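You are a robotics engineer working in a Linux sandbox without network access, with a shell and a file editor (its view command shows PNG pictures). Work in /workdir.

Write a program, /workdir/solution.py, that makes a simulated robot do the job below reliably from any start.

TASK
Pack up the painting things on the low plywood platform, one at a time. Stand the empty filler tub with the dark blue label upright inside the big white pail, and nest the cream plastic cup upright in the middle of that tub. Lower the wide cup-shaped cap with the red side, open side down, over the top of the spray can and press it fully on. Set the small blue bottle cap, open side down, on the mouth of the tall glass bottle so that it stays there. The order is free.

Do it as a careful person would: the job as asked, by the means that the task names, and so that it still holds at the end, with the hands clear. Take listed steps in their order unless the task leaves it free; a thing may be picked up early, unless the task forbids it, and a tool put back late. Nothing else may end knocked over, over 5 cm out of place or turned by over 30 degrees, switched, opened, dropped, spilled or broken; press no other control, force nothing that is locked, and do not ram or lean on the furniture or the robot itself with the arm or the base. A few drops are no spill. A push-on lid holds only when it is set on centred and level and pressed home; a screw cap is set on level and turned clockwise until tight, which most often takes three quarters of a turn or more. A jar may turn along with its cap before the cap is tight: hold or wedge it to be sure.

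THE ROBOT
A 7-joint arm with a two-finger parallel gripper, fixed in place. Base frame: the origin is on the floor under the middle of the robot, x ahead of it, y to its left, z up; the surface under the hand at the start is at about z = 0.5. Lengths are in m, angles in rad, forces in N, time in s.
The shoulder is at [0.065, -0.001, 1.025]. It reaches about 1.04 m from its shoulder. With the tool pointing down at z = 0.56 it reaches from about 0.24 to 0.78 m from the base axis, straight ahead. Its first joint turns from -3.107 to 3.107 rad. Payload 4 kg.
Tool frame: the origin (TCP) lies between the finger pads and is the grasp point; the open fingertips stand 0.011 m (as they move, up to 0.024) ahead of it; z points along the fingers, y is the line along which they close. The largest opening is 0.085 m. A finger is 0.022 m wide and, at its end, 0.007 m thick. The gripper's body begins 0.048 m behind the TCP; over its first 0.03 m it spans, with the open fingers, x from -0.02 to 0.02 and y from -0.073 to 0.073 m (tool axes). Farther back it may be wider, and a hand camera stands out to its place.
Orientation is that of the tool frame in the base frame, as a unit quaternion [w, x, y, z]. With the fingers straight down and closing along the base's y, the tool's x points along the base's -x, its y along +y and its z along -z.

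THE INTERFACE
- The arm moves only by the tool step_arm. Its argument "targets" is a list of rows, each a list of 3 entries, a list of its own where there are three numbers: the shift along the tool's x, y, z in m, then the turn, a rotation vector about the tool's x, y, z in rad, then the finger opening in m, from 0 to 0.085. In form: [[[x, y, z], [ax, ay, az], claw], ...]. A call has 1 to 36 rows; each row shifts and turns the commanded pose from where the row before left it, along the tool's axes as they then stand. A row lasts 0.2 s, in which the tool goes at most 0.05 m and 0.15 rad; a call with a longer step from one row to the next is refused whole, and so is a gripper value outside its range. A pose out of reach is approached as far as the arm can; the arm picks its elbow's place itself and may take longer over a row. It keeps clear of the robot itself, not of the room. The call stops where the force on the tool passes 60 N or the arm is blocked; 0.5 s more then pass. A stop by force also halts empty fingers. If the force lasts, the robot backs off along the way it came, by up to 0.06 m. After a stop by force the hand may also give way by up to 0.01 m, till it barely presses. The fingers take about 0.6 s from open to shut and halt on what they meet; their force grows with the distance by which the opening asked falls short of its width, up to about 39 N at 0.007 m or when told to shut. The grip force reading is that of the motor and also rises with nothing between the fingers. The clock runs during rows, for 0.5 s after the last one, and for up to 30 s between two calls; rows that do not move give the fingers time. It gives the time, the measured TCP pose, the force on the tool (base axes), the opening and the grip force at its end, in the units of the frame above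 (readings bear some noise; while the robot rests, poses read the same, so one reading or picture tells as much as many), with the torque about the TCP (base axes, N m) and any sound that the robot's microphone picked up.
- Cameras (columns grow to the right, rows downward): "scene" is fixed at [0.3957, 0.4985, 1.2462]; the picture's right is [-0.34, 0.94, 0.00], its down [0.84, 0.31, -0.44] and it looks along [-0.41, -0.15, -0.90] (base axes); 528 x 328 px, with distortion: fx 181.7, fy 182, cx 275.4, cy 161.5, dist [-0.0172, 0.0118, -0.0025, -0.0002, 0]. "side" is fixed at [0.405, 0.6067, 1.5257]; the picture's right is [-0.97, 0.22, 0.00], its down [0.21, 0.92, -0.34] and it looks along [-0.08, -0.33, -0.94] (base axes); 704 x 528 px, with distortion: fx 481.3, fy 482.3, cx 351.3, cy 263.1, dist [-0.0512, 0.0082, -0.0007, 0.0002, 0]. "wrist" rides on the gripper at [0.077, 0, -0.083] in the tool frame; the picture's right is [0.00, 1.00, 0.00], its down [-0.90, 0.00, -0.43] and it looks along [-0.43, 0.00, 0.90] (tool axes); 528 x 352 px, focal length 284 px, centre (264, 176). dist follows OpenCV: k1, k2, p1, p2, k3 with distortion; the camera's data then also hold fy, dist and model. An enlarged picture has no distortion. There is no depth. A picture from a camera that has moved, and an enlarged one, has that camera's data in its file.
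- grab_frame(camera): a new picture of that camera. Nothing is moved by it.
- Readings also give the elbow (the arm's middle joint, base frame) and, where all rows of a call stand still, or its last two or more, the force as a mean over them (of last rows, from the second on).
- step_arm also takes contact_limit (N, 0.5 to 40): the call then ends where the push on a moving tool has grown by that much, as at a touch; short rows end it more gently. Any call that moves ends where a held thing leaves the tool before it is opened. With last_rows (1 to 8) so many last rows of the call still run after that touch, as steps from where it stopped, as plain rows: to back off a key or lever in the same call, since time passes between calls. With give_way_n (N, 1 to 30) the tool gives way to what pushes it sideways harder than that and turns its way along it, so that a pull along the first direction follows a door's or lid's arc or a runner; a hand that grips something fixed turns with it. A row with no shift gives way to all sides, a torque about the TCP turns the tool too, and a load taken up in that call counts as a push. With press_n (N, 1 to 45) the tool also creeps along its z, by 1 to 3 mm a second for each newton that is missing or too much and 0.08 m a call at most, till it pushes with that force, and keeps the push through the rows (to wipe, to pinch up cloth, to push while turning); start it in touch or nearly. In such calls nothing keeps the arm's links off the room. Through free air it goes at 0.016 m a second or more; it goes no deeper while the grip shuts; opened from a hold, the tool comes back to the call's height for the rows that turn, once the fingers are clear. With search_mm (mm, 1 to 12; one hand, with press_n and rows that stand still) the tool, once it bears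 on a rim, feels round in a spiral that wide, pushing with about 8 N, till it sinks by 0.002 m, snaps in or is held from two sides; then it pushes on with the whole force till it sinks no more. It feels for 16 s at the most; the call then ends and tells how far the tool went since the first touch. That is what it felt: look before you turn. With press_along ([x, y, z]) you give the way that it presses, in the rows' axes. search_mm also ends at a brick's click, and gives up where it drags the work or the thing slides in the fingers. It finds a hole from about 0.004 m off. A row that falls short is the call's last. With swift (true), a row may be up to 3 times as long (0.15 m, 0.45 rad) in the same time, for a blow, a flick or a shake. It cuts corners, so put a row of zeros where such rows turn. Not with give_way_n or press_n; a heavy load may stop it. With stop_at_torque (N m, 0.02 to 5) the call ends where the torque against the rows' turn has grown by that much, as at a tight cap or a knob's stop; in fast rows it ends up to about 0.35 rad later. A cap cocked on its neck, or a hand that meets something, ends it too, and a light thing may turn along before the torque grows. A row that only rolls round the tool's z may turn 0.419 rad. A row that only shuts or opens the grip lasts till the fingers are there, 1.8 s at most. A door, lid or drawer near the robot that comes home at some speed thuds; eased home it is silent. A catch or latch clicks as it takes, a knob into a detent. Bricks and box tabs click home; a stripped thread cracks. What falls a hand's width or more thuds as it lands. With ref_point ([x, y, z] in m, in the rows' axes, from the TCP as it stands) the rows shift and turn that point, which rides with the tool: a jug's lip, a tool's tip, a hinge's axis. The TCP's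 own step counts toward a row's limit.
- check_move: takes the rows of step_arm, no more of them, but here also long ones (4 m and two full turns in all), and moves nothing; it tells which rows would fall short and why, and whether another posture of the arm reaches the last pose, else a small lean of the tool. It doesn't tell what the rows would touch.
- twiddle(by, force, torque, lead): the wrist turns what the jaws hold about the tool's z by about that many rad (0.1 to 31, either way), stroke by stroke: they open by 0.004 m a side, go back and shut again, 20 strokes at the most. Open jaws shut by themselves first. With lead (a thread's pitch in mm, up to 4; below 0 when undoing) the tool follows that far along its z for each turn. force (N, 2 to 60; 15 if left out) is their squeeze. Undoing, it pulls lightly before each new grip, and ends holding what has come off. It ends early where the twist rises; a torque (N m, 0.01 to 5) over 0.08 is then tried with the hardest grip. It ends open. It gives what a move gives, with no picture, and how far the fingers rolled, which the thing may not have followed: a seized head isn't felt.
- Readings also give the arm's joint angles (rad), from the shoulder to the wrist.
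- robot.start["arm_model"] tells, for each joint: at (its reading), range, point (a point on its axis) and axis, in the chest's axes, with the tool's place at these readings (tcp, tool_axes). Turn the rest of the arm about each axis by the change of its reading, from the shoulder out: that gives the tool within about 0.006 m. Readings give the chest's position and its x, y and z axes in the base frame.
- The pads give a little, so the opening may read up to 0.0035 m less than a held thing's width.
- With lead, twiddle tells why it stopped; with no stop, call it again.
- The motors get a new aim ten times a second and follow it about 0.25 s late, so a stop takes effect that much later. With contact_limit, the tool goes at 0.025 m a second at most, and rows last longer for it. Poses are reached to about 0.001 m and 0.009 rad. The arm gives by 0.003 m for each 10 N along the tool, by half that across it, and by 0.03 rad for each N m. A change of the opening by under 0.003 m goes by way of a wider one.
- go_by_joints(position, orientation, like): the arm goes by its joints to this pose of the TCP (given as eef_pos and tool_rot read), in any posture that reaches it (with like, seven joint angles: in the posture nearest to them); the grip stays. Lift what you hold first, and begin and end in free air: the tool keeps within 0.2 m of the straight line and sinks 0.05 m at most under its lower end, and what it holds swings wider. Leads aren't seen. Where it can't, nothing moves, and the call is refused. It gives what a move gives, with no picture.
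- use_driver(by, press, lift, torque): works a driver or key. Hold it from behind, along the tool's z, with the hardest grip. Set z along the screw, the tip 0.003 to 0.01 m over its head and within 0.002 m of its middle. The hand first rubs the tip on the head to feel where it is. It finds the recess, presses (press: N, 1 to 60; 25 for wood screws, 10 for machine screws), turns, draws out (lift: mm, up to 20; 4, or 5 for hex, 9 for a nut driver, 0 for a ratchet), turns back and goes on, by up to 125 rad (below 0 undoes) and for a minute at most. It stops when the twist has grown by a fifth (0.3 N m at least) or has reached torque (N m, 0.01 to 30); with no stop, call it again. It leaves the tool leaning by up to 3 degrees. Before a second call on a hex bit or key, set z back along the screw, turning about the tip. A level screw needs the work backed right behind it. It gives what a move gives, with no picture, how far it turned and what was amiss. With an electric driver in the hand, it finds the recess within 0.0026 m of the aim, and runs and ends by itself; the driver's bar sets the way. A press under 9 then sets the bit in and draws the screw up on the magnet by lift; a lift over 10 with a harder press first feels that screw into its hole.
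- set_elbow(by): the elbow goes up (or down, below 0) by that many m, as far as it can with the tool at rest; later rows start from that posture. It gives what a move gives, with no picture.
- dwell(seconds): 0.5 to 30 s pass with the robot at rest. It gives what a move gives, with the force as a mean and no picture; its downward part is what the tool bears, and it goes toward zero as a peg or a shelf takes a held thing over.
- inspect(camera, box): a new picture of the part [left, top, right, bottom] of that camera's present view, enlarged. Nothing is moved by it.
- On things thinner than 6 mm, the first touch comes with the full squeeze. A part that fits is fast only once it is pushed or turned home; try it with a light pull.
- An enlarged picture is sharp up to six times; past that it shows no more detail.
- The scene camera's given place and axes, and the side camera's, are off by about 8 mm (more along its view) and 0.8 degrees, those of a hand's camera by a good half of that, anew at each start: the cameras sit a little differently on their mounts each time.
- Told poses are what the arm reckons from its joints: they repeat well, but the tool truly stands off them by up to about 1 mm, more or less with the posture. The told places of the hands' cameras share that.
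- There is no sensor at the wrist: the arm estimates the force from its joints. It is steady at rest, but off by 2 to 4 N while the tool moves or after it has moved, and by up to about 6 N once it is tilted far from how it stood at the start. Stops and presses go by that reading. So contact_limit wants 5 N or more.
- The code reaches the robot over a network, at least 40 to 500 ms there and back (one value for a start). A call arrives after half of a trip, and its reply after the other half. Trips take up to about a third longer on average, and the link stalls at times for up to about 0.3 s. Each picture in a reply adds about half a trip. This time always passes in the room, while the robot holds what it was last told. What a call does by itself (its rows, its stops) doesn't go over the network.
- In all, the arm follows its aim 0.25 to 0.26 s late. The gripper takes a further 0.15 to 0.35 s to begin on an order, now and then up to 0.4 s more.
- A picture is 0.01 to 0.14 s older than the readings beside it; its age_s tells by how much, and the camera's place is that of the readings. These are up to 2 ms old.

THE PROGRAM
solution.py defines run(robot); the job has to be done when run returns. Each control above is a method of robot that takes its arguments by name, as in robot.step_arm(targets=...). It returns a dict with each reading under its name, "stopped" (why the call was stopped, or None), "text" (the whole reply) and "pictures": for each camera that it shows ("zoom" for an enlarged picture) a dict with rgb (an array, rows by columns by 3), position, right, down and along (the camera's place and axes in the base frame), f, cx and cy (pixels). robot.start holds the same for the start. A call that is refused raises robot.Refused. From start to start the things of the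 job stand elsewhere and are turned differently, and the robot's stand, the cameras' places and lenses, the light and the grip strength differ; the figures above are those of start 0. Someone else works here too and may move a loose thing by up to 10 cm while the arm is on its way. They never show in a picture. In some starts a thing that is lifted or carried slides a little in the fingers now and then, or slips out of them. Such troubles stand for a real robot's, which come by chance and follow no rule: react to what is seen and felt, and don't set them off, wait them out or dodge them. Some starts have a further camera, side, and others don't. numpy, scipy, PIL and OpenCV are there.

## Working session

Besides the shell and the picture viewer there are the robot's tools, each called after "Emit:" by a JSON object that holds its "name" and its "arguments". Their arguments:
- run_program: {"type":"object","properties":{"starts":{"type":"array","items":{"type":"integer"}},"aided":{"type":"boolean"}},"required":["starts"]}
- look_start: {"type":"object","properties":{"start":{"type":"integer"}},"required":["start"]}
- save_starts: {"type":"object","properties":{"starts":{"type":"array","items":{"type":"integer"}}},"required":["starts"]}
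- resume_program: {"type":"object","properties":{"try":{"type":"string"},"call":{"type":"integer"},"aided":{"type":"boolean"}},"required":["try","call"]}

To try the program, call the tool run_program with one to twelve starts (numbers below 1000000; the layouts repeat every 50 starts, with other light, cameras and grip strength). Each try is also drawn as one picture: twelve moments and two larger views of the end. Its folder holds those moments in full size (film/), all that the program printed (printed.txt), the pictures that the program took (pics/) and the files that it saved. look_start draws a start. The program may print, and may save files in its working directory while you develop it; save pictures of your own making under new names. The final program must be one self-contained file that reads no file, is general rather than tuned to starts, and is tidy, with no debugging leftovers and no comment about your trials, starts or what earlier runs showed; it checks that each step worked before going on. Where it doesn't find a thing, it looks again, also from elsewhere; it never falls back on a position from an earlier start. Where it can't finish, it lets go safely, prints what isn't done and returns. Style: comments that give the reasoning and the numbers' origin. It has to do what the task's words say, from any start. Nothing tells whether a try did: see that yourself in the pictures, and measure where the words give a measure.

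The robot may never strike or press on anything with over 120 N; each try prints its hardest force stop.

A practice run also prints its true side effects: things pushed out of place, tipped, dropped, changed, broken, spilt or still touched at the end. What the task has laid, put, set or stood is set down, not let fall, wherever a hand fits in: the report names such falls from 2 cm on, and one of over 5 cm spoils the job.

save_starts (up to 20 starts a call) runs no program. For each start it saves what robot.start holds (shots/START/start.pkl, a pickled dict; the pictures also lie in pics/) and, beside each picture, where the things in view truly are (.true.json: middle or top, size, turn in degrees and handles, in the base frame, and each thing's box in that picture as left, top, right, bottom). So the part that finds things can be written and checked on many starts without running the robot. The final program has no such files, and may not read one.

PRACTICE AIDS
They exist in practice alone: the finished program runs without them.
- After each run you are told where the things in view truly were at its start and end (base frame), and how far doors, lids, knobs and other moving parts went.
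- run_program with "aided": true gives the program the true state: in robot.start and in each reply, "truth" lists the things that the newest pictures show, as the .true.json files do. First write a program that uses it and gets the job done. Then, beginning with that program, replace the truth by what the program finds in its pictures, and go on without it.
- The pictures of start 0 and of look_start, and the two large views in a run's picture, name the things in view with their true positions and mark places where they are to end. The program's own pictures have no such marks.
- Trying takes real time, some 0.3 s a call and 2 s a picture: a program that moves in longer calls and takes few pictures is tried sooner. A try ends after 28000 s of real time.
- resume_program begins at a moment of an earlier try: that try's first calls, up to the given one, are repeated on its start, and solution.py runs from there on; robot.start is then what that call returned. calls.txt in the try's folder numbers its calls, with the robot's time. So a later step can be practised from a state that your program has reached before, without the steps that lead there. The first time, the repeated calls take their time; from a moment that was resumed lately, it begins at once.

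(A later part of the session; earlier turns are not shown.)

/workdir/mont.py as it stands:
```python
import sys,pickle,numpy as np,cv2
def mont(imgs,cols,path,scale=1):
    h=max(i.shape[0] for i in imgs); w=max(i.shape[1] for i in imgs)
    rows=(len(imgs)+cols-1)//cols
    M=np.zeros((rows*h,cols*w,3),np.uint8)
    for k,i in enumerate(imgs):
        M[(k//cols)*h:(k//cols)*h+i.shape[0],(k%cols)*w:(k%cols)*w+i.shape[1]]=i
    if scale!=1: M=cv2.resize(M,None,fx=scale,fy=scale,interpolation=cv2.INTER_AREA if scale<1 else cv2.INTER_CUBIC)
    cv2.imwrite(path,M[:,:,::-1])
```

View /workdir/v/side0.png

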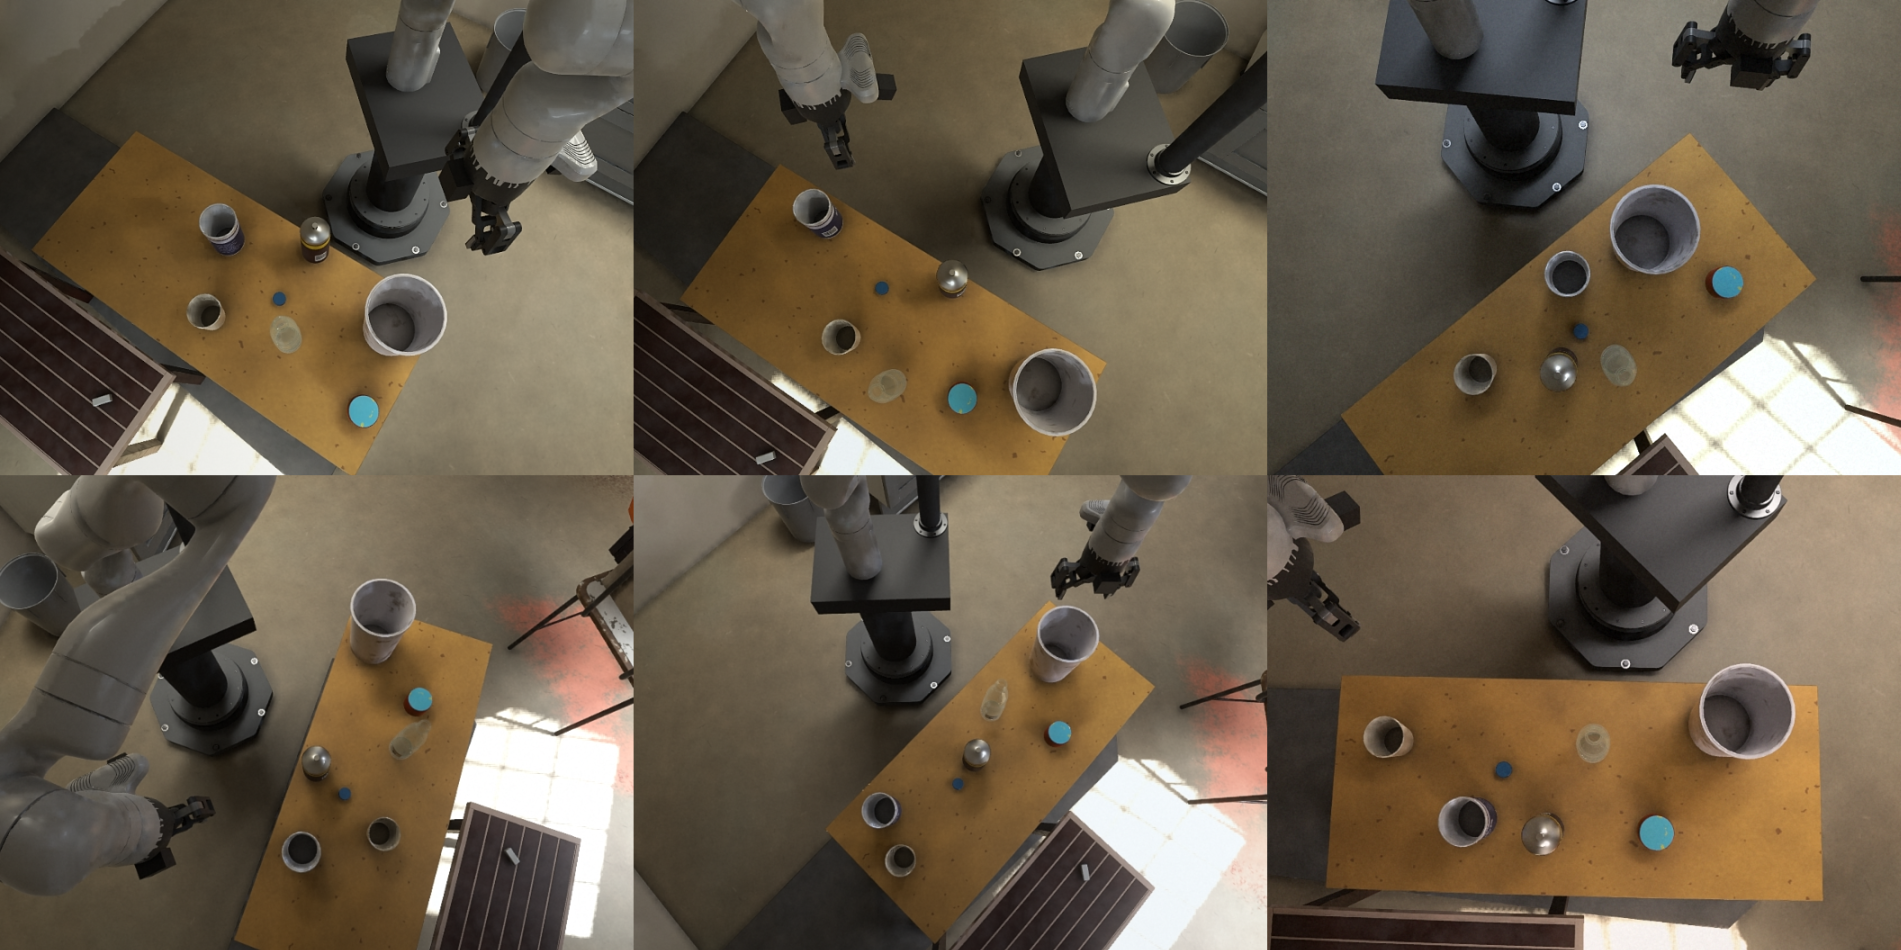

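View /workdir/v/wr0.png

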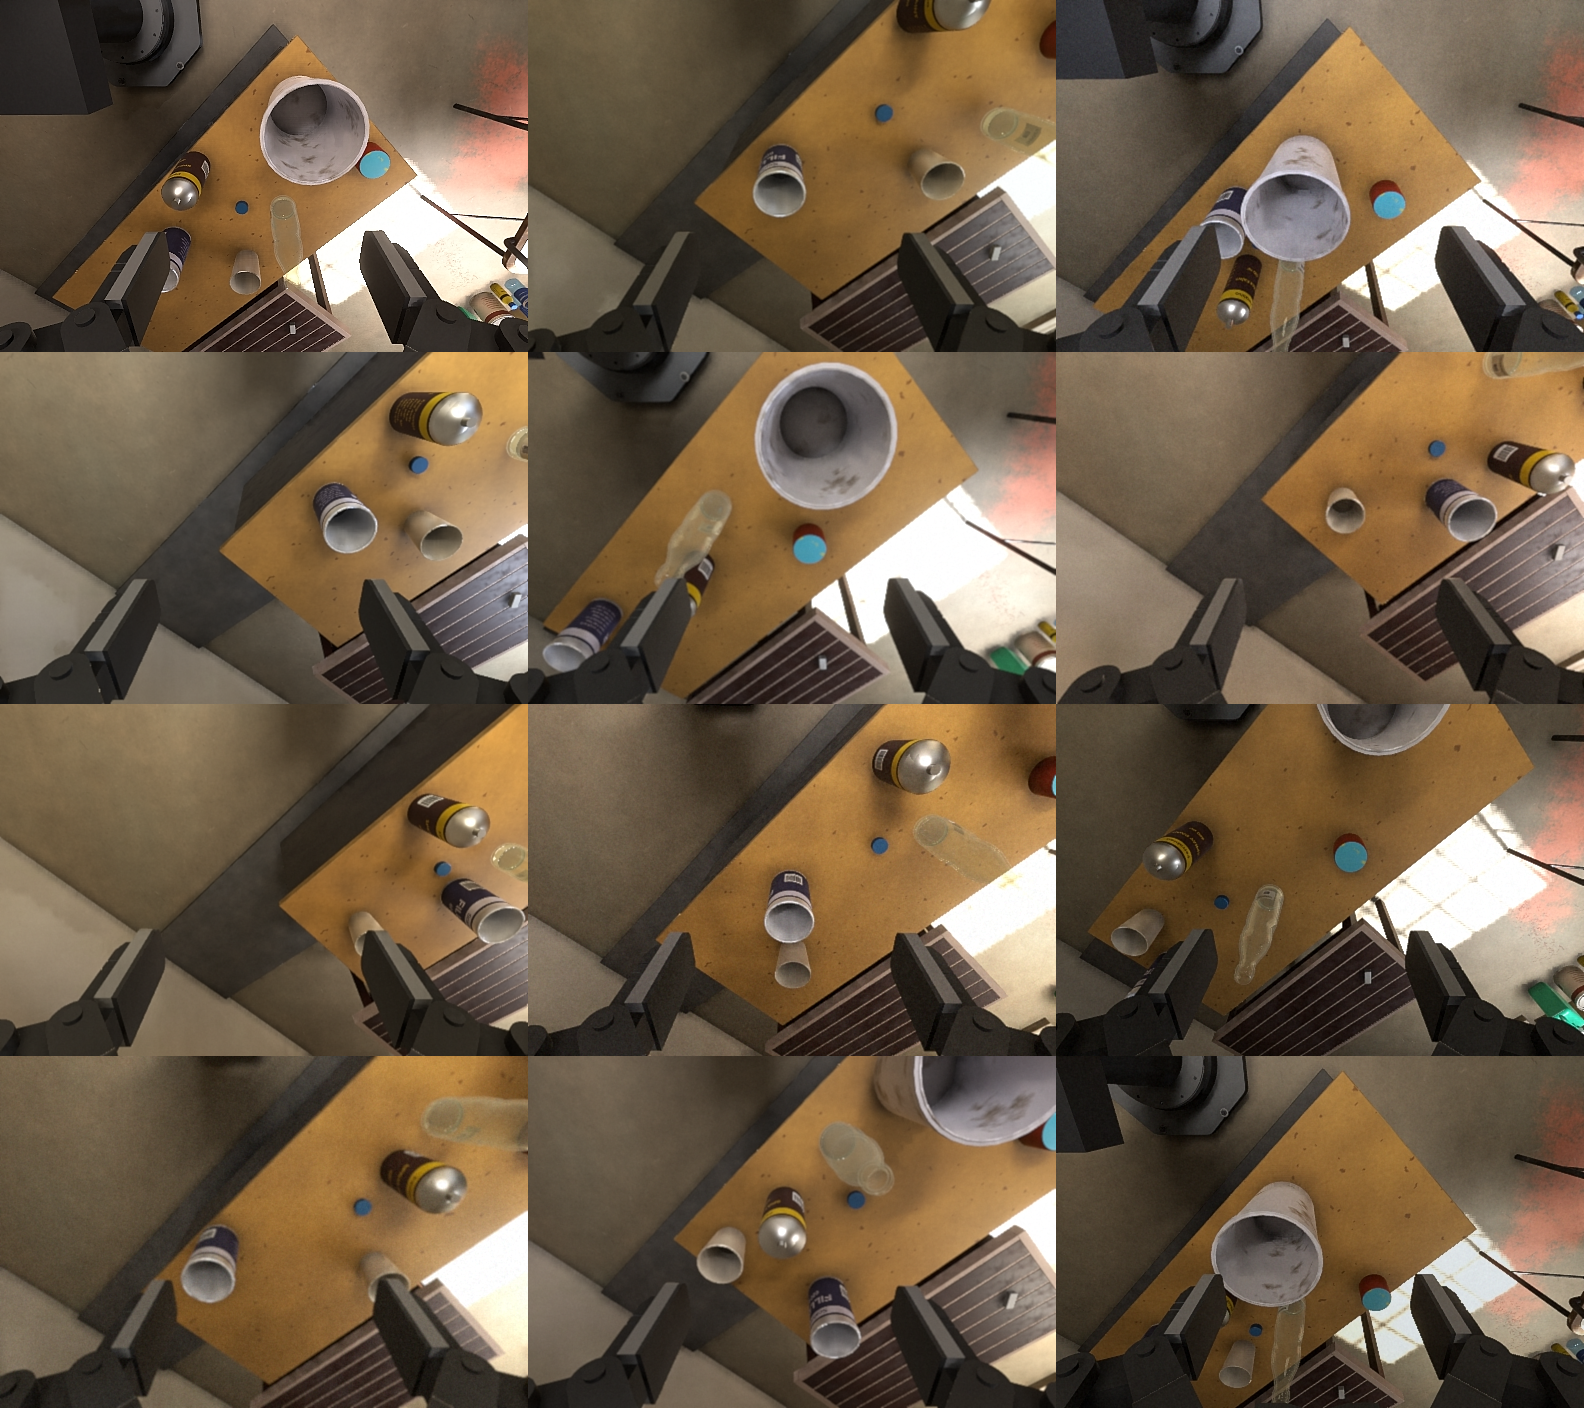

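```bash
cd /workdir; mkdir -p dev; cat > dev/lib0.py <<'E'
import numpy as np, cv2, pickle, time
from scipy.spatial.transform import Rotation as Rot
def quatR(q): return Rot.from_quat([q[1],q[2],q[3],q[0]]).as_matrix()
def Rquat(R):
    q=Rot.from_matrix(R).as_quat(); return [float(q[3]),float(q[0]),float(q[1]),float(q[2])]
def down(yaw,tilt=0.):
    # yaw: direction in which the camera looks (tool -x); tilt>0 fingers lean outward along yaw
    R0=np.diag([-1.,1,-1])
    return Rot.from_euler('z',yaw).as_matrix()@Rot.from_euler('y',-tilt).as_matrix()@R0
class Arm:
    def __init__(s,robot):
        s.r=robot; s.take(robot.start); s.claw=0.085; s.log=[]
    def take(s,d):
        s.d=d
        if 'eef_pos' in d:
            s.p=np.array(d['eef_pos']); s.R=quatR(d['tool_rot']); s.w=d['width']
        return d
    def rows(s,p,R,step=0.04,rstep=0.12,claw=None):
        claw=s.claw if claw is None else claw
        rv=Rot.from_matrix(s.R.T@R).as_rotvec()
        n=int(max(1,np.ceil(np.linalg.norm(p-s.p)/step),np.ceil(np.linalg.norm(rv)/rstep)))
        out=[];Rc=s.R.copy();dR=Rot.from_rotvec(rv/n).as_matrix()
        for i in range(n):
            out.append([(Rc.T@(p-s.p)/n).tolist(),(rv/n).tolist(),claw]);Rc=Rc@dR
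        return out
    def move(s,p,R=None,step=0.04,claw=None,**kw):
        R=s.R if R is None else R
        if claw is not None: s.claw=claw
        p=np.array(p,float)
        rows=s.rows(p,R,step)
        for i in range(0,len(rows),36):
            d=s.take(s.r.step_arm(targets=rows[i:i+36],**kw))
            if d['stopped']: print('STOP',d['stopped']);break
        print('move',p.round(4),'err mm',((s.p-p)*1e3).round(1),'rot',Rot.from_matrix(R@s.R.T).as_rotvec().round(4),'F',d['wrist_force'],'w',d['width'],d['grasp_force'],'t',d['time_s'])
        return d
    def grip(s,w,n=3):
        s.claw=w
        d=s.take(s.r.step_arm(targets=[[[0,0,0],[0,0,0],w]]*n))
        print('grip',w,'->',d['width'],d['grasp_force'],d['wrist_force'],d['stopped'])
        return d
    def jump(s,p,R,**kw):
        d=s.take(s.r.go_by_joints(position=[float(x) for x in p],orientation=Rquat(R),**kw))
        print('jump',np.round(p,4),'err',((s.p-p)*1e3).round(1),d['joint angles'],d['stopped'])
        return d
    def shot(s,name,cam='wrist',box=None):
        d=s.r.grab_frame(camera=cam) if box is None else s.r.inspect(camera=cam,box=[int(b) for b in box])
        pic=list(d['pictures'].values())[0]
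        s.log.append(dict(name=name,pic=dict(pic),p=s.p.copy(),R=s.R.copy(),w=s.w,truth=d.get('truth'),q=s.d.get('joint angles')))
        return pic
    def save(s):
        pickle.dump(s.log,open('log.pkl','wb'))
def truth(d):
    t=d.get('truth') or []
    if isinstance(t,dict): t=t['things']
    return {x['name']:x for x in t}
def proj(pic,P):
    d=np.atleast_2d(P)-pic['position']; z=d@pic['along']
    return np.c_[pic['cx']+pic['f']*(d@pic['right'])/z,pic['cy']+pic['f']*(d@pic['down'])/z]
E
cat > dev/e1.py <<'E'
def run(robot):
    a=Arm(robot)
    print(robot.start.get('truth'))
    t0=time.time()
    d=a.move([0.45,0.0,1.0],down(0.5))
    print(time.time()-t0,list(d.keys()),list(d['pictures']),d['text'])
    t0=time.time()
    d=robot.grab_frame(camera='wrist');print(time.time()-t0,list(d.keys()),d['text'])
    t0=time.time()
    d=robot.inspect(camera='wrist',box=[100,100,300,250]);print(time.time()-t0,list(d.keys()),d['text'],{k:(v.shape if k=='rgb' else v) for k,v in d['pictures']['zoom'].items()})
    d=robot.inspect(camera='wrist',box=[0,0,528,352]);print(time.time()-t0,list(d.keys()),d['text'],{k:(v.shape if k=='rgb' else v) for k,v in d['pictures']['zoom'].items()})
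    d=robot.inspect(camera='wrist',box=[200,100,260,160]);print(time.time()-t0,list(d.keys()),d['text'],{k:(v.shape if k=='rgb' else v) for k,v in d['pictures']['zoom'].items()})
    print(robot.check_move(targets=[[[-0.5,0,0.3],[0,0,0],0.085]]))
    # gripper flat under the side camera
    side=robot.start['pictures']['side']
    P=side['position']+side['along']*0.6
    x=side['along']*-1; z=np.array([1,0.3,0.]); z-=x*(z@x); z/=np.linalg.norm(z)
    x=-x
    R=np.c_[x,np.cross(z,x),z]
    P=P+z*0.06
    a.jump(P,R)
    for w in (0.085,0.06,0.05,0.03,0.0):
        a.grip(w)
        c=proj(side,P-z*0.05)[0]
        a.shot(f'g{w}','side',[c[0]-120,c[1]-120,c[0]+120,c[1]+120])
    a.shot('closed')
    R2=np.c_[R[:,1],-R[:,0],z]
    a.move(P,R2)
    a.shot('gside','side',[c[0]-140,c[1]-140,c[0]+140,c[1]+140])
    a.save()
E
cat dev/lib0.py dev/e1.py > solution.py
```

```text
(no output)
```

Emit:
{"name": "run_program", "arguments": {"starts": [5], "aided": true}}

```text
start 5: the program ran to its end; ended at 26 s after 20 calls; force stops 0; side effects: none; picture: runs/003_start5/film.png
truly, at the start (base frame, m): screw cap middle [0.561, 0.188, 0.507], turned -45.0 degrees; glass bottle middle [0.408, 0.275, 0.627], turned 51.0 degrees; spray paint can middle [0.58, 0.329, 0.586], turned 85.0 degrees; empty filler tub middle [0.662, 0.22, 0.567], turned 171.0 degrees; white pot top [0.197, 0.415, 0.504], turned 154.0 degrees; plastic cup middle [0.675, 0.003, 0.542], turned -179.0 degrees
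truly, at the end (base frame, m): screw cap middle [0.561, 0.188, 0.507], turned -45.0 degrees; glass bottle middle [0.408, 0.275, 0.627], turned 51.0 degrees; spray paint can middle [0.58, 0.329, 0.586], turned 85.0 degrees; empty filler tub middle [0.662, 0.22, 0.567], turned 171.0 degrees; white pot top [0.197, 0.415, 0.504], turned 154.0 degrees; plastic cup middle [0.675, 0.003, 0.542], turned -179.0 degrees
cy': 178.3, 'age_s': 0.039, 'rgb': (352, 528, 3)}
0.7903640270233154 ['stopped', 'text', '1.00 times; it has an f, cx and cy of its own', 'truth', 'pictures'] 1.00 times; it has an f, cx and cy of its own {'position': array([ 0.3823, -0.0369,  1.0832]), 'right': array([-0.4798,  0.8774, -0.0017]), 'down': array([0.7909, 0.4334, 0.432 ]), 'along': array([ 0.3797,  0.2059, -0.9019]), 'f': 283.6, 'cx': 264.0, 'cy': 176.0, 'age_s': 0.048, 'rgb': (352, 528, 3)}
1.1505091190338135 ['stopped', 'text', '5.87 times; it has an f, cx and cy of its own', 'truth', 'pictures'] 5.87 times; it has an f, cx and cy of its own {'position': array([ 0.3823, -0.0369,  1.0832]), 'right': array([-0.4798,  0.8774, -0.0017]), 'down': array([0.791 , 0.4334, 0.4318]), 'along': array([ 0.3796,  0.2058, -0.902 ]), 'f': 1664.0, 'cx': 463.5, 'cy': 445.9, 'age_s': 0.033, 'rgb': (352, 528, 3)}
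{'stopped': None, 'text': 'would fall short: row 1 (row 1: joint 4 at its end (1 is at the shoulder); short by 0.154 m and 0.0 rad; no clear posture reaches the last pose from here)', 'would fall short': 'row 1 (row 1: joint 4 at its end (1 is at the shoulder); short by 0.154 m and 0.0 rad; no clear posture reaches the last pose from here)', 'truth': [{'name': 'screw cap', 'centre': [0.561, 0.188, 0.507], 'size': [0.032, 0.032, 0.014], 'yaw': -45.0, 'tilt': 0, 'foot_top_z': [0.5, 0.514]}, {'name': 'glass bottle', 'centre': [0.408, 0.275, 0.627], 'size': [0.061, 0.06, 0.254], 'yaw': 51.0, 'tilt': 0, 'foot_top_z': [0.5, 0.754]}, {'name': 'spray paint can', 'centre': [0.58, 0.329, 0.586], 'size': [0.066, 0.066, 0.172], 'yaw': 85.0, 'tilt': 0, 'foot_top_z': [0.5, 0.672]}, {'name': 'empty filler tub', 'centre': [0.662, 0.22, 0.567], 'size': [0.084, 0.082, 0.135], 'yaw': 171.0, 'tilt': 0, 'foot_top_z': [0.5, 0.635]}, {'name': 'white pot', 'top': [0.197, 0.415, 0.504], 'size': [0.089, 0.089], 'yaw': 154.0}, {'name': 'plastic cup', 'centre': [0.675, 0.003, 0.542], 'size': [0.076, 0.074, 0.085], 'yaw': -179.0, 'tilt': 0, 'foot_top_z': [0.5, 0.585]}], 'pictures': {}}
jump [0.4775 0.292  1.0355] err [0.4 0.3 0.1] [0.702, 0.602, -0.442, 2.515, 2.347, 1.585, 0.283] None
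grip 0.085 -> 0.0851 0.0 [1.0, -0.6, -1.4] None
grip 0.06 -> 0.06 0.0 [0.6, -0.8, -1.5] None
grip 0.05 -> 0.0499 0.1 [0.8, -1.1, -1.6] None
grip 0.03 -> 0.0299 0.1 [1.2, -0.8, -1.9] None
grip 0.0 -> 0.0 17.4 [1.2, -1.0, -1.1] None
move [0.4775 0.292  1.0355] err mm [ 0.2 -0.4  0.3] rot [ 0.0071 -0.001   0.0021] F [2.5, 0.5, 0.5] w 0.0 17.8 t 25.9
```

```bash
cd /workdir; ls runs/003_start5 runs/003_start5/*/; cut -c1-900 runs/003_start5/printed.txt | head -40; cat runs/003_start5/calls.txt | cut -c1-200
```

```text
runs/003_start5:
calls.txt
film
film.png
log.pkl
pics
printed.txt
solution.py

runs/003_start5/film/:
00_0s.png
01_0s.png
02_12s.png
03_12s.png
04_12s.png
05_18s.png
06_18s.png
07_26s.png
08_26s.png
09_26s.png
10_26s.png
11_26s.png

runs/003_start5/pics/:
000_scene.json
000_scene.png
000_side.json
000_side.png
000_wrist.json
000_wrist.png
002_wrist.json
002_wrist.png
003_zoom.json
003_zoom.png
004_zoom.json
004_zoom.png
005_zoom.json
005_zoom.png
010_zoom.json
010_zoom.png
012_zoom.json
012_zoom.png
015_zoom.json
015_zoom.png
017_zoom.json
017_zoom.png
019_zoom.json
019_zoom.png
020_wrist.json
020_wrist.png
023_zoom.json
023_zoom.png
[{'name': 'screw cap', 'centre': [0.561, 0.188, 0.507], 'size': [0.032, 0.032, 0.014], 'yaw': -45.0, 'tilt': 0, 'foot_top_z': [0.5, 0.514]}, {'name': 'glass bottle', 'centre': [0.408, 0.275, 0.627], 'size': [0.061, 0.06, 0.254], 'yaw': 51.0, 'tilt': 0, 'foot_top_z': [0.5, 0.754]}, {'name': 'spray paint can', 'centre': [0.58, 0.329, 0.586], 'size': [0.066, 0.066, 0.172], 'yaw': 85.0, 'tilt': 0, 'foot_top_z': [0.5, 0.672]}, {'name': 'empty filler tub', 'centre': [0.662, 0.22, 0.567], 'size': [0.084, 0.082, 0.135], 'yaw': 171.0, 'tilt': 0, 'foot_top_z': [0.5, 0.635]}, {'name': 'white pot', 'top': [0.197, 0.415, 0.504], 'size': [0.089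, 0.089], 'yaw': 154.0}, {'name': 'plastic cup', 'centre': [0.675, 0.003, 0.542], 'size': [0.076, 0.074, 0.085], 'yaw': -179.0, 'tilt': 0, 'foot_top_z': [0.5, 0.585]}]
move [0.45 0.   1.  ] err mm [-0.4 -0.1  0.1] rot [ 0.0009  0.0044 -0.0055] F [0.8, 0.3, -1.0] w 0.0851 0.0 t 1.7
0.7850573062896729 ['stopped', 'text', 'time_s', 'eef_pos', 'tool_rot', 'wrist_force', 'wrist_torque', 'width', 'grasp_force', 'joint angles', 'elbow', "joints allow a turn about the tool's z of", 'chest position', 'chest axes', 'truth', 'pictures'] [] time_s: 1.7
eef_pos: [0.4496, -0.0001, 1.0001]
tool_rot: [0.002, -0.25, 0.968, -0.001]
wrist_force: [0.8, 0.3, -1.0]
wrist_torque: [0.0, 0.16, -0.3]
width: 0.0851
grasp_force: 0.0
joint angles: [0.459, 0.255, 0.586, 1.754, -0.154, 1.173, -2.466]
elbow: [0.161, 0.0429, 1.431]
joints allow a turn about the tool's z of: [1.571, -5.76]
chest position: [0.0001, 0.0001, 1.0248]
chest axes: [[1.0, 0.0, 0.0], [0.0, 1.0, 0.0], [0.0, 0.0, 1.0]]
0.5641837120056152 ['stopped', 'text', 'taken', 'truth', 'pictures'] taken
0.4019637107849121 ['stopped', 'text', '2.35 times; it has an f, cx and cy of its own', 'truth', 'pictures'] 2.35 times; it has an f, cx and cy of its own {'position': array([ 0.3822, -0.0369,  1.0832]), 'right': array([-0.4799,  0.8773, -0.0017]), 'down': array([0.7908, 0.4335, 0.4321]), 'along': array([ 0.3799,  0.206 , -0.9018]), 'f': 665.6, 'cx': 414.2, 'cy': 178.3, 'age_s': 0.039, 'rgb': (352, 528, 3)}
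0.7903640270233154 ['stopped', 'text', '1.00 times; it has an f, cx and cy of its own', 'truth', 'pictures'] 1.00 times; it has an f, cx and cy of its own {'position': array([ 0.3823, -0.0369,  1.0832]), 'right': array([-0.4798,  0.8774, -0.0017]), 'down': array([0.7909, 0.4334, 0.432 ]), 'along': array([ 0.3797,  0.2059, -0.9019]), 'f': 283.6, 'cx': 264.0, 'cy': 176.0, 'age_s': 0.048, 'rgb': (352, 528, 3)}
1.1505091190338135 ['stopped', 'text', '5.87 times; it has an f, cx and cy of its own', 'truth', 'pictures'] 5.87 times; it has an f, cx and cy of its own {'position': array([ 0.3823, -0.0369,  1.0832]), 'right': array([-0.4798,  0.8774, -0.0017]), 'down': array([0.791 , 0.4334, 0.4318]), 'along': array([ 0.3796,  0.2058, -0.902 ]), 'f': 1664.0, 'cx': 463.5, 'cy': 445.9, 'age_s': 0.033, 'rgb': (352, 528, 3)}
{'stopped': None, 'text': 'would fall short: row 1 (row 1: joint 4 at its end (1 is at the shoulder); short by 0.154 m and 0.0 rad; no clear posture reaches the last pose from here)', 'would fall short': 'row 1 (row 1: joint 4 at its end (1 is at the shoulder); short by 0.154 m and 0.0 rad; no clear posture reaches the last pose from here)', 'truth': [{'name': 'screw cap', 'centre': [0.561, 0.188, 0.507], 'size': [0.032, 0.032, 0.014], 'yaw': -45.0, 'tilt': 0, 'foot_top_z': [0.5, 0.514]}, {'name': 'glass bottle', 'centre': [0.408, 0.275, 0.627], 'size': [0.061, 0.06, 0.254], 'yaw': 51.0, 'tilt': 0, 'foot_top_z': [0.5, 0.754]}, {'name': 'spray paint can', 'centre': [0.58, 0.329, 0.586], 'size': [0.066, 0.066, 0.172], 'yaw': 85.0, 'tilt': 0, 'foot_top_z': [0.5, 0.672]}, {'name': 'empty filler tub', 'centre': [0.662, 0.22, 0.567], 'size': [0.084, 0.082, 0.135], 'yaw': 171.0, 'tilt': 0, 'foo
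jump [0.4775 0.292  1.0355] err [0.4 0.3 0.1] [0.702, 0.602, -0.442, 2.515, 2.347, 1.585, 0.283] None
grip 0.085 -> 0.0851 0.0 [1.0, -0.6, -1.4] None
grip 0.06 -> 0.06 0.0 [0.6, -0.8, -1.5] None
grip 0.05 -> 0.0499 0.1 [0.8, -1.1, -1.6] None
grip 0.03 -> 0.0299 0.1 [1.2, -0.8, -1.9] None
grip 0.0 -> 0.0 17.4 [1.2, -1.0, -1.1] None
move [0.4775 0.292  1.0355] err mm [ 0.2 -0.4  0.3] rot [ 0.0071 -0.001   0.0021] F [2.5, 0.5, 0.5] w 0.0 17.8 t 25.9
1 1.7 s step_arm
2 1.9 s grab_frame
3 2.2 s inspect
4 2.5 s inspect
5 2.8 s inspect
6 3.2 s check_move
7 12.1 s go_by_joints
8 13.5 s step_arm
9 13.7 s inspect
10 15.5 s step_arm
11 15.7 s inspect
12 17.6 s step_arm
13 17.8 s inspect
14 19.6 s step_arm
15 19.9 s inspect
16 21.7 s step_arm
17 21.9 s inspect
18 22.2 s grab_frame
19 25.9 s step_arm
20 26.1 s inspect
```

View /workdir/runs/003_start5/film.png

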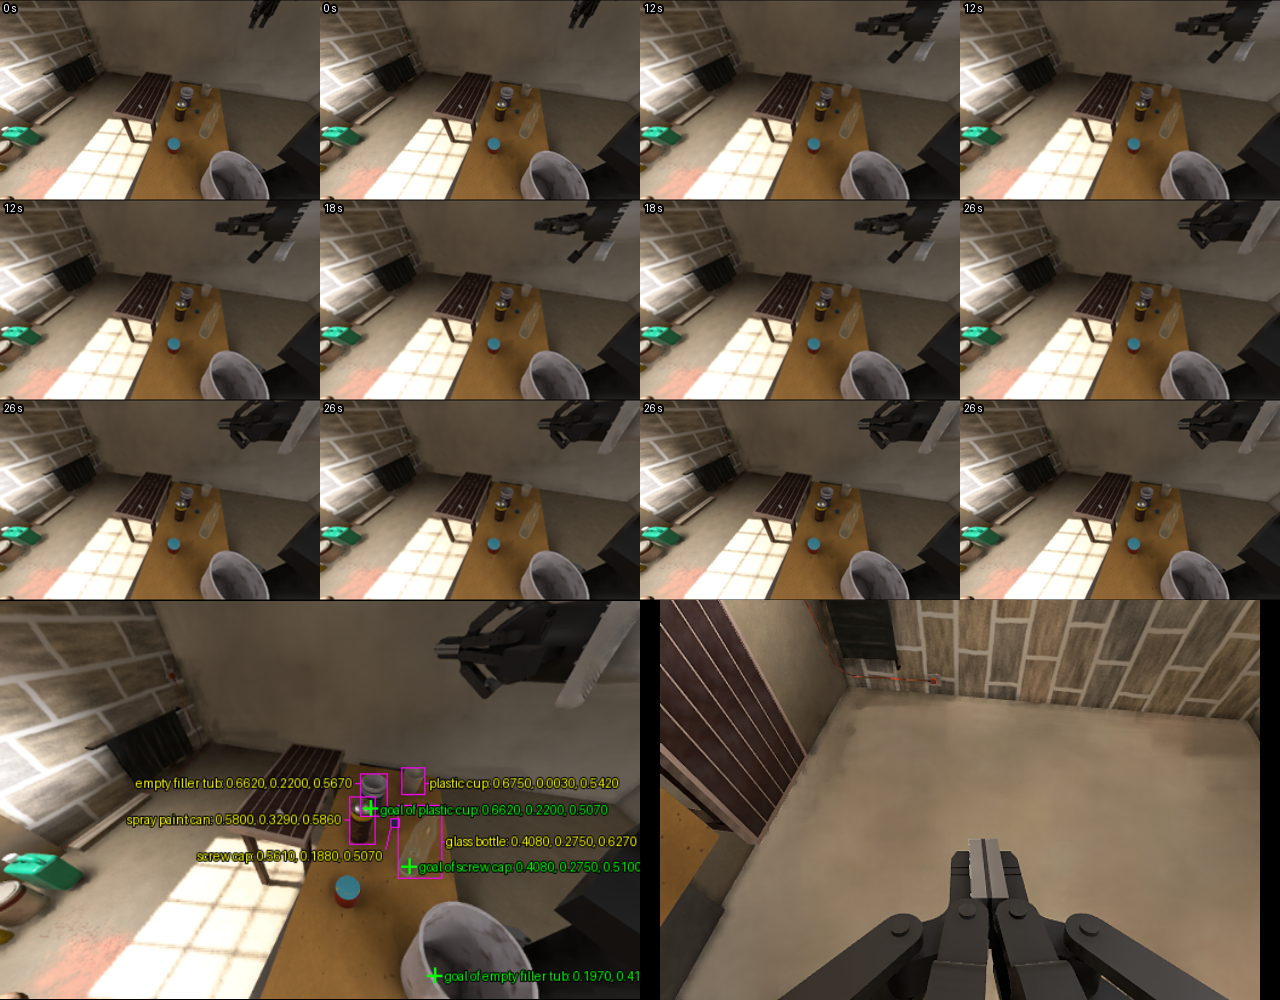

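```bash
cd /workdir; cat > dev/rect.py <<'E'
import sys; sys.path.insert(0,'/workdir'); sys.path.insert(0,'/workdir/dev')
from lib0 import *
from mont import mont
def rectify(pic,O,U,V,ur,vr,res,grid=0.01,gamma=1.0):
    u=np.arange(ur[0],ur[1],res); v=np.arange(vr[0],vr[1],res)
    uu,vv=np.meshgrid(u,v)
    P=np.asarray(O)+uu.reshape(-1,1)*np.asarray(U)+vv.reshape(-1,1)*np.asarray(V)
    q=proj(pic,P).reshape(uu.shape+(2,)).astype(np.float32)
    im=cv2.remap(np.ascontiguousarray(pic['rgb']),q[...,0]-0.5,q[...,1]-0.5,cv2.INTER_CUBIC)
    if gamma!=1: im=(255*(im/255.)**gamma).astype(np.uint8)
    if grid:
        ov=im.copy()
        for g in np.arange(np.ceil(ur[0]/grid),ur[1]/grid):
            x=int(round((g*grid-ur[0])/res)); cv2.line(ov,(x,0),(x,im.shape[0]),(0,255,0) if g else (255,0,0),1)
        for g in np.arange(np.ceil(vr[0]/grid),vr[1]/grid):
            y=int(round((g*grid-vr[0])/res)); cv2.line(ov,(0,y),(im.shape[1],y),(0,255,0) if g else (255,0,0),1)
        im=cv2.addWeighted(im,.75,ov,.25,0)
        for g in np.arange(np.ceil(ur[0]/grid),ur[1]/grid):
            if g%2==0: cv2.putText(im,'%d'%round(g*grid*1000),(int((g*grid-ur[0])/res),10),0,.35,(255,255,0))
        for g in np.arange(np.ceil(vr[0]/grid),vr[1]/grid):
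            cv2.putText(im,'%d'%round(g*grid*1000),(0,int((g*grid-vr[0])/res)),0,.35,(255,255,0))
    return im
E
python3 -c "
import sys; sys.path.insert(0,'dev')
from rect import *
L=pickle.load(open('runs/003_start5/log.pkl','rb'))
ims=[]
for l in L:
    if l['name']=='closed': continue
    U=l['R'][:,1] if l['name']!='gside' else l['R'][:,0]
    ims.append(rectify(l['pic'],l['p'],U,l['R'][:,2],(-.11,.11),(-.15,.04),.00035,gamma=0.55))
mont(ims,3,'v/a.png')
"
```

```text
(no output)
```

View /workdir/v/a.png

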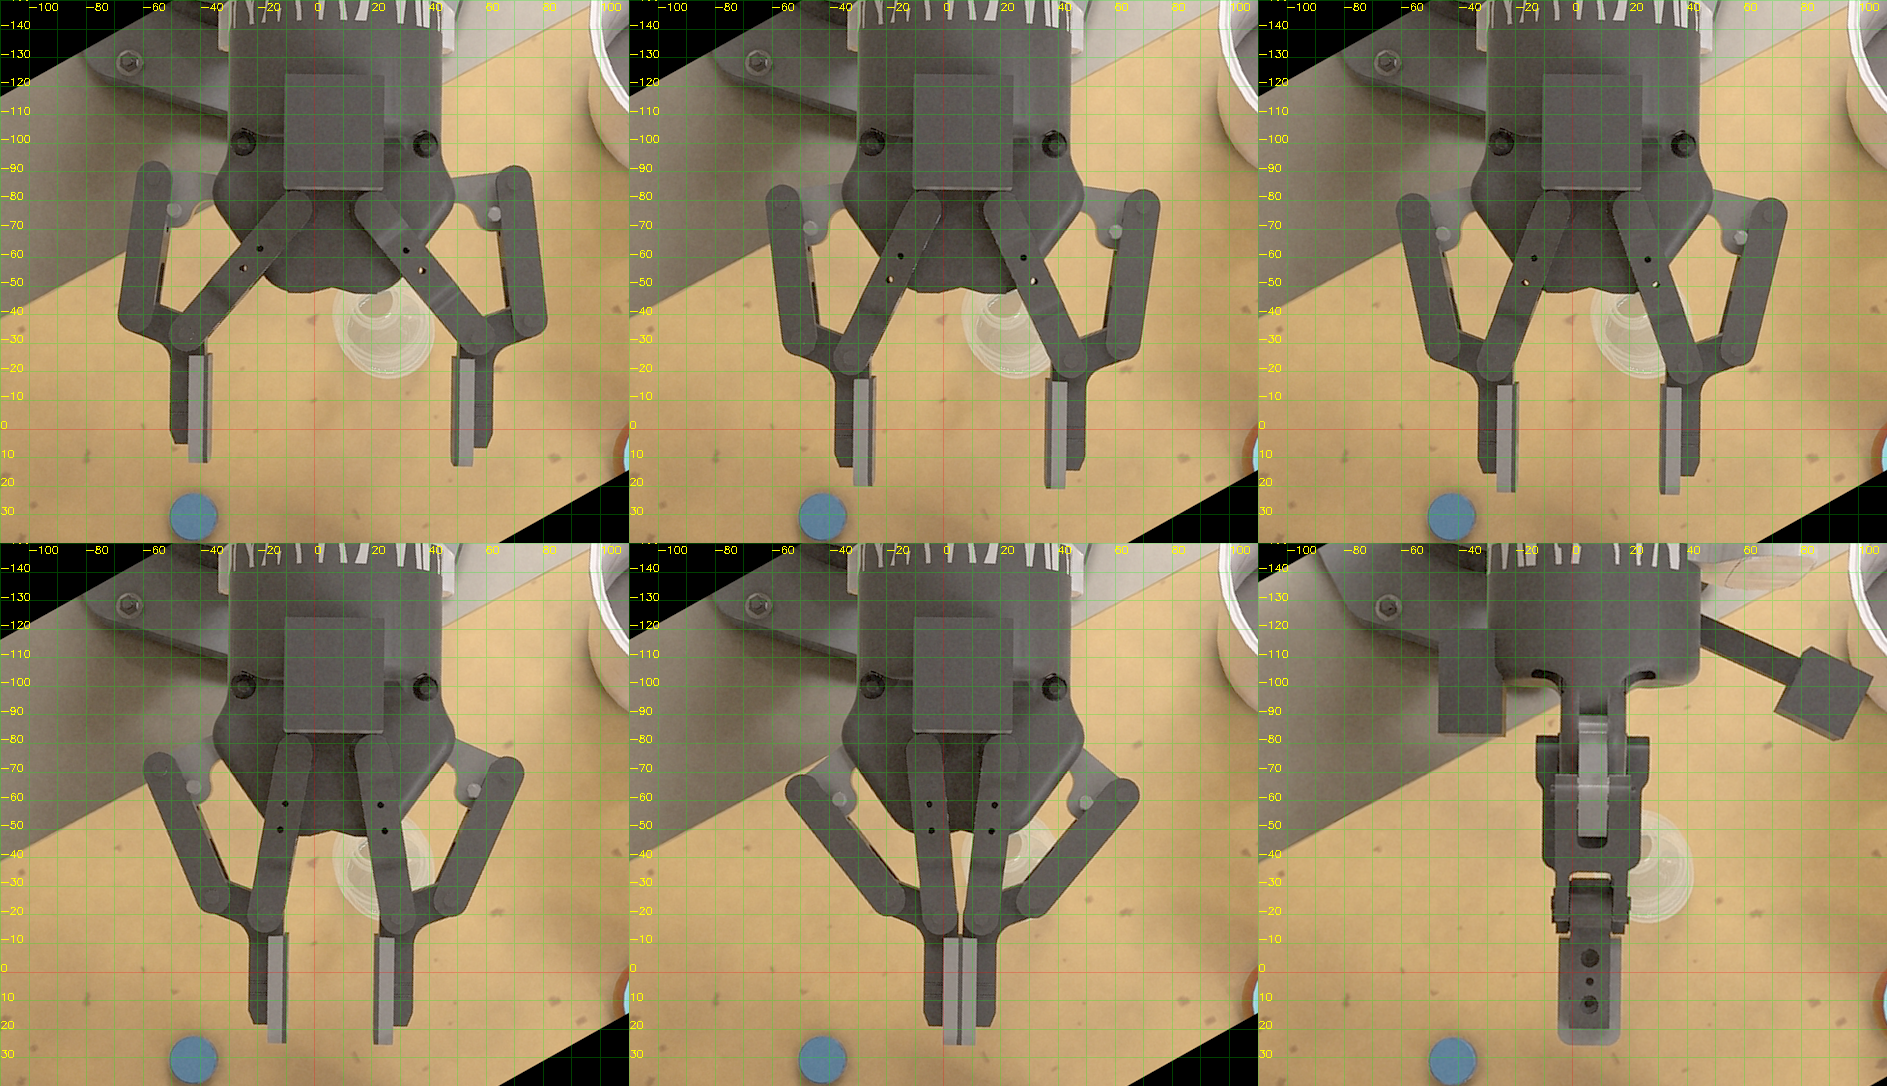

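```bash
cd /workdir; cat >> dev/lib0.py <<'E'
CAMP=np.array([0.077,0,-0.083]); CAMT=np.arcsin(0.4305)
def campose(target,az,off,dist):
    "camera looks at target, heading az, off rad from vertical"
    R=down(az,off-CAMT)
    al=R@np.array([-np.sin(CAMT),0,np.cos(CAMT)])
    return np.asarray(target)-al*dist-R@CAMP,R
def zoom_at(a,name,P,rad,cam='wrist'):
    f=283.6
    pos=a.p+a.R@CAMP
    pic=dict(position=pos,right=a.R[:,1],along=a.R@np.array([-np.sin(CAMT),0,np.cos(CAMT)]),down=a.R@np.array([-np.cos(CAMT),0,-np.sin(CAMT)]),f=f,cx=264,cy=176)
    c=proj(pic,P)[0]; h=max(30,f*rad/((P-pos)@pic['along'])); w=h*1.5
    return a.shot(name,cam,[max(0,c[0]-w),max(0,c[1]-h),min(528,c[0]+w),min(352,c[1]+h)])
E
cat > dev/e2.py <<'E'
def run(robot):
    a=Arm(robot)
    T=dict(tub=(.662,.22,.135,.042),bottle=(.408,.275,.254,.03),cup=(.675,.003,.085,.038),bcap=(.561,.188,.014,.016),can=(.58,.329,.172,.033),pail=(.197,.415,.2,.075),scap=(.415,.49,.05,.033))
    for n in ['cup','tub','bcap','can','bottle','scap','pail']:
        x,y,h,r=T[n]; P=np.array([x,y,.5+h]); az=np.arctan2(y,x-.06)
        p,R=campose(P,az,0.0 if n in('bottle','pail') else 0.1,max(0.25,0.93-P[2]))
        a.move([a.p[0],a.p[1],max(a.p[2],0.88)]); a.move(p,R)
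        a.shot(n+'_topfull'); zoom_at(a,n+'_top',P,r*1.25)
    for n,az,off,dist in [('scap',1.6,0.9,.42),('bottle',1.2,1.0,.33),('can',1.2,1.0,.42),('tub',0.9,1.0,.42),('cup',-0.3,1.0,.4),('pail',2.2,1.0,.45)]:
        x,y,h,r=T[n]; P=np.array([x,y,.5+h/2]); 
        if n=='bottle': P[2]=.7
        p,R=campose(P,az,off,dist)
        p[2]=max(p[2],.80)
        print(n,p)
        try:
            a.move([a.p[0],a.p[1],max(a.p[2],0.9)]); a.move([p[0],p[1],.9],R); a.move(p,R)
        except robot.Refused as e: print(e)
        a.shot(n+'_sidefull'); zoom_at(a,n+'_side',np.array([x,y,.5+h/2]),h*.55+r*.6)
        if n in('bottle','can'): zoom_at(a,n+'_sidetop',np.array([x,y,.5+h-.02]),.04)
    a.save()
E
cat dev/lib0.py dev/e2.py > solution.py
```

```text
(no output)
```

Emit:
{"name": "run_program", "arguments": {"starts": [5], "aided": true}}

```text
start 5: the program ran to its end; ended at 70 s after 60 calls; force stops 0; side effects: none; picture: runs/004_start5/film.png
truly, at the start (base frame, m): screw cap middle [0.561, 0.188, 0.507], turned -45.0 degrees; glass bottle middle [0.408, 0.275, 0.627], turned 51.0 degrees; spray paint can middle [0.58, 0.329, 0.586], turned 85.0 degrees; empty filler tub middle [0.662, 0.22, 0.567], turned 171.0 degrees; white pot top [0.197, 0.415, 0.504], turned 154.0 degrees; plastic cup middle [0.675, 0.003, 0.542], turned -179.0 degrees
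truly, at the end (base frame, m): screw cap middle [0.561, 0.188, 0.507], turned -45.0 degrees; glass bottle middle [0.408, 0.275, 0.627], turned 51.0 degrees; spray paint can middle [0.58, 0.329, 0.586], turned 85.0 degrees; empty filler tub middle [0.662, 0.22, 0.567], turned 171.0 degrees; white pot top [0.197, 0.415, 0.504], turned 154.0 degrees; plastic cup middle [0.675, 0.003, 0.542], turned -179.0 degrees; white pail middle [0.197, 0.415, 0.6], turned 154.0 degrees; spray can cap middle [0.434, 0.471, 0.525], turned -45.0 degrees
8419] err mm [ 0.1  0.3 -0. ] rot [ 0.0039 -0.002   0.0032] F [2.5, -0.1, -1.5] w 0.0851 0.1 t 29.0
scap [0.42152194 0.26673751 0.8       ]
move [0.2077 0.4474 0.9   ] err mm [ 0.5 -0.6 -0.1] rot [-0.0011  0.0016 -0.0003] F [0.3, 1.2, -1.5] w 0.0851 0.0 t 31.0
move [0.4215 0.2667 0.9   ] err mm [-0.5  1.5  0.1] rot [-0.0045  0.0052 -0.0059] F [1.1, -0.3, 0.1] w 0.0851 0.2 t 34.3
move [0.4215 0.2667 0.8   ] err mm [-0.   0.1  0.2] rot [ 0.0028 -0.0011  0.0028] F [0.3, 0.9, -2.3] w 0.0851 0.1 t 36.4
bottle [0.34693975 0.11794378 0.84832756]
move [0.4215 0.2668 0.9   ] err mm [ 0.6 -0.3  0.2] rot [0. 0. 0.] F [-0.7, -0.1, -1.4] w 0.0851 0.0 t 38.5
move [0.3469 0.1179 0.9   ] err mm [-0.8 -0.4  1. ] rot [-0.0082 -0.0013  0.0026] F [1.1, -1.5, 0.4] w 0.0851 0.1 t 40.2
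move [0.3469 0.1179 0.8483] err mm [ 0.9 -0.3 -0.6] rot [ 0.0085 -0.0015 -0.0026] F [1.3, -1.5, -1.3] w 0.0851 0.0 t 42.6
can [0.49149753 0.10135823 0.8       ]
move [0.3478 0.1176 0.9   ] err mm [-0.4 -0.3 -0.7] rot [0.0011 0.0008 0.002 ] F [0.7, -0.6, -2.7] w 0.0851 0.1 t 44.8
move [0.4915 0.1014 0.9   ] err mm [-0.2  0.4  0.7] rot [ 0.0034  0.0026 -0.0032] F [0.3, 0.4, -0.1] w 0.0851 0.1 t 47.0
move [0.4915 0.1014 0.8   ] err mm [-1.   0.2 -0.7] rot [-0.003  -0.007  -0.0018] F [1.8, -2.0, -0.8] w 0.0851 0.1 t 48.5
tub [0.51017762 0.02867978 0.8       ]
move [0.4905 0.1016 0.9   ] err mm [ 0.2  0.8 -0.6] rot [-0.0007 -0.0018  0.0069] F [0.0, 0.5, -1.0] w 0.0851 0.1 t 51.5
move [0.5102 0.0287 0.9   ] err mm [-0.2 -1.2 -0.3] rot [ 0.0015  0.0042 -0.0028] F [0.4, -1.3, -1.6] w 0.0851 0.0 t 52.8
move [0.5102 0.0287 0.8   ] err mm [0.5 0.4 0.1] rot [-0.0004 -0.0001  0.0033] F [-0.8, -0.2, 0.4] w 0.0851 0.0 t 54.1
cup [0.45774582 0.07020459 0.8       ]
move [0.5107 0.0291 0.9   ] err mm [0.1 0.7 0.8] rot [ 0.0031 -0.0007 -0.0015] F [0.7, -0.1, -2.0] w 0.0851 0.2 t 56.1
move [0.4577 0.0702 0.9   ] err mm [ 0.4 -0.3 -0.2] rot [-0.0024  0.0006  0.0019] F [0.6, 1.7, -0.3] w 0.0851 0.0 t 58.8
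move [0.4577 0.0702 0.8   ] err mm [ 0.1 -0.4  0.1] rot [-0.0016  0.0024 -0.0001] F [0.8, 0.8, 0.3] w 0.0851 0.0 t 60.4
pail [0.35559206 0.19712258 0.81316384]
move [0.4578 0.0698 0.9   ] err mm [-0.1 -0.2  1.1] rot [-0.0022 -0.0016 -0.0005] F [2.2, 0.1, -1.2] w 0.0851 0.0 t 62.5
move [0.3556 0.1971 0.9   ] err mm [-0.3  0.2 -1.2] rot [ 0.0029 -0.     -0.0083] F [-0.1, 1.0, -1.0] w 0.0851 0.1 t 67.5
move [0.3556 0.1971 0.8132] err mm [ 0.  -0.  -0.3] rot [0.0018 0.0015 0.0016] F [-0.7, -1.4, -2.7] w 0.0851 0.1 t 68.9
```

```bash
cd /workdir; python3 -c "
import sys; sys.path.insert(0,'dev')
from rect import *
L=pickle.load(open('runs/004_start5/log.pkl','rb'))
mont([l['pic']['rgb'] for l in L if l['name'].endswith('_top')]+[l['pic']['rgb'] for l in L if l['name'] in('bottle_topfull','bottle_sidefull')],3,'v/a.png')
mont([l['pic']['rgb'][::-1,::-1] for l in L if l['name'].endswith('_side') or l['name'].endswith('sidetop')],3,'v/b.png')
"
```

```text
(no output)
```

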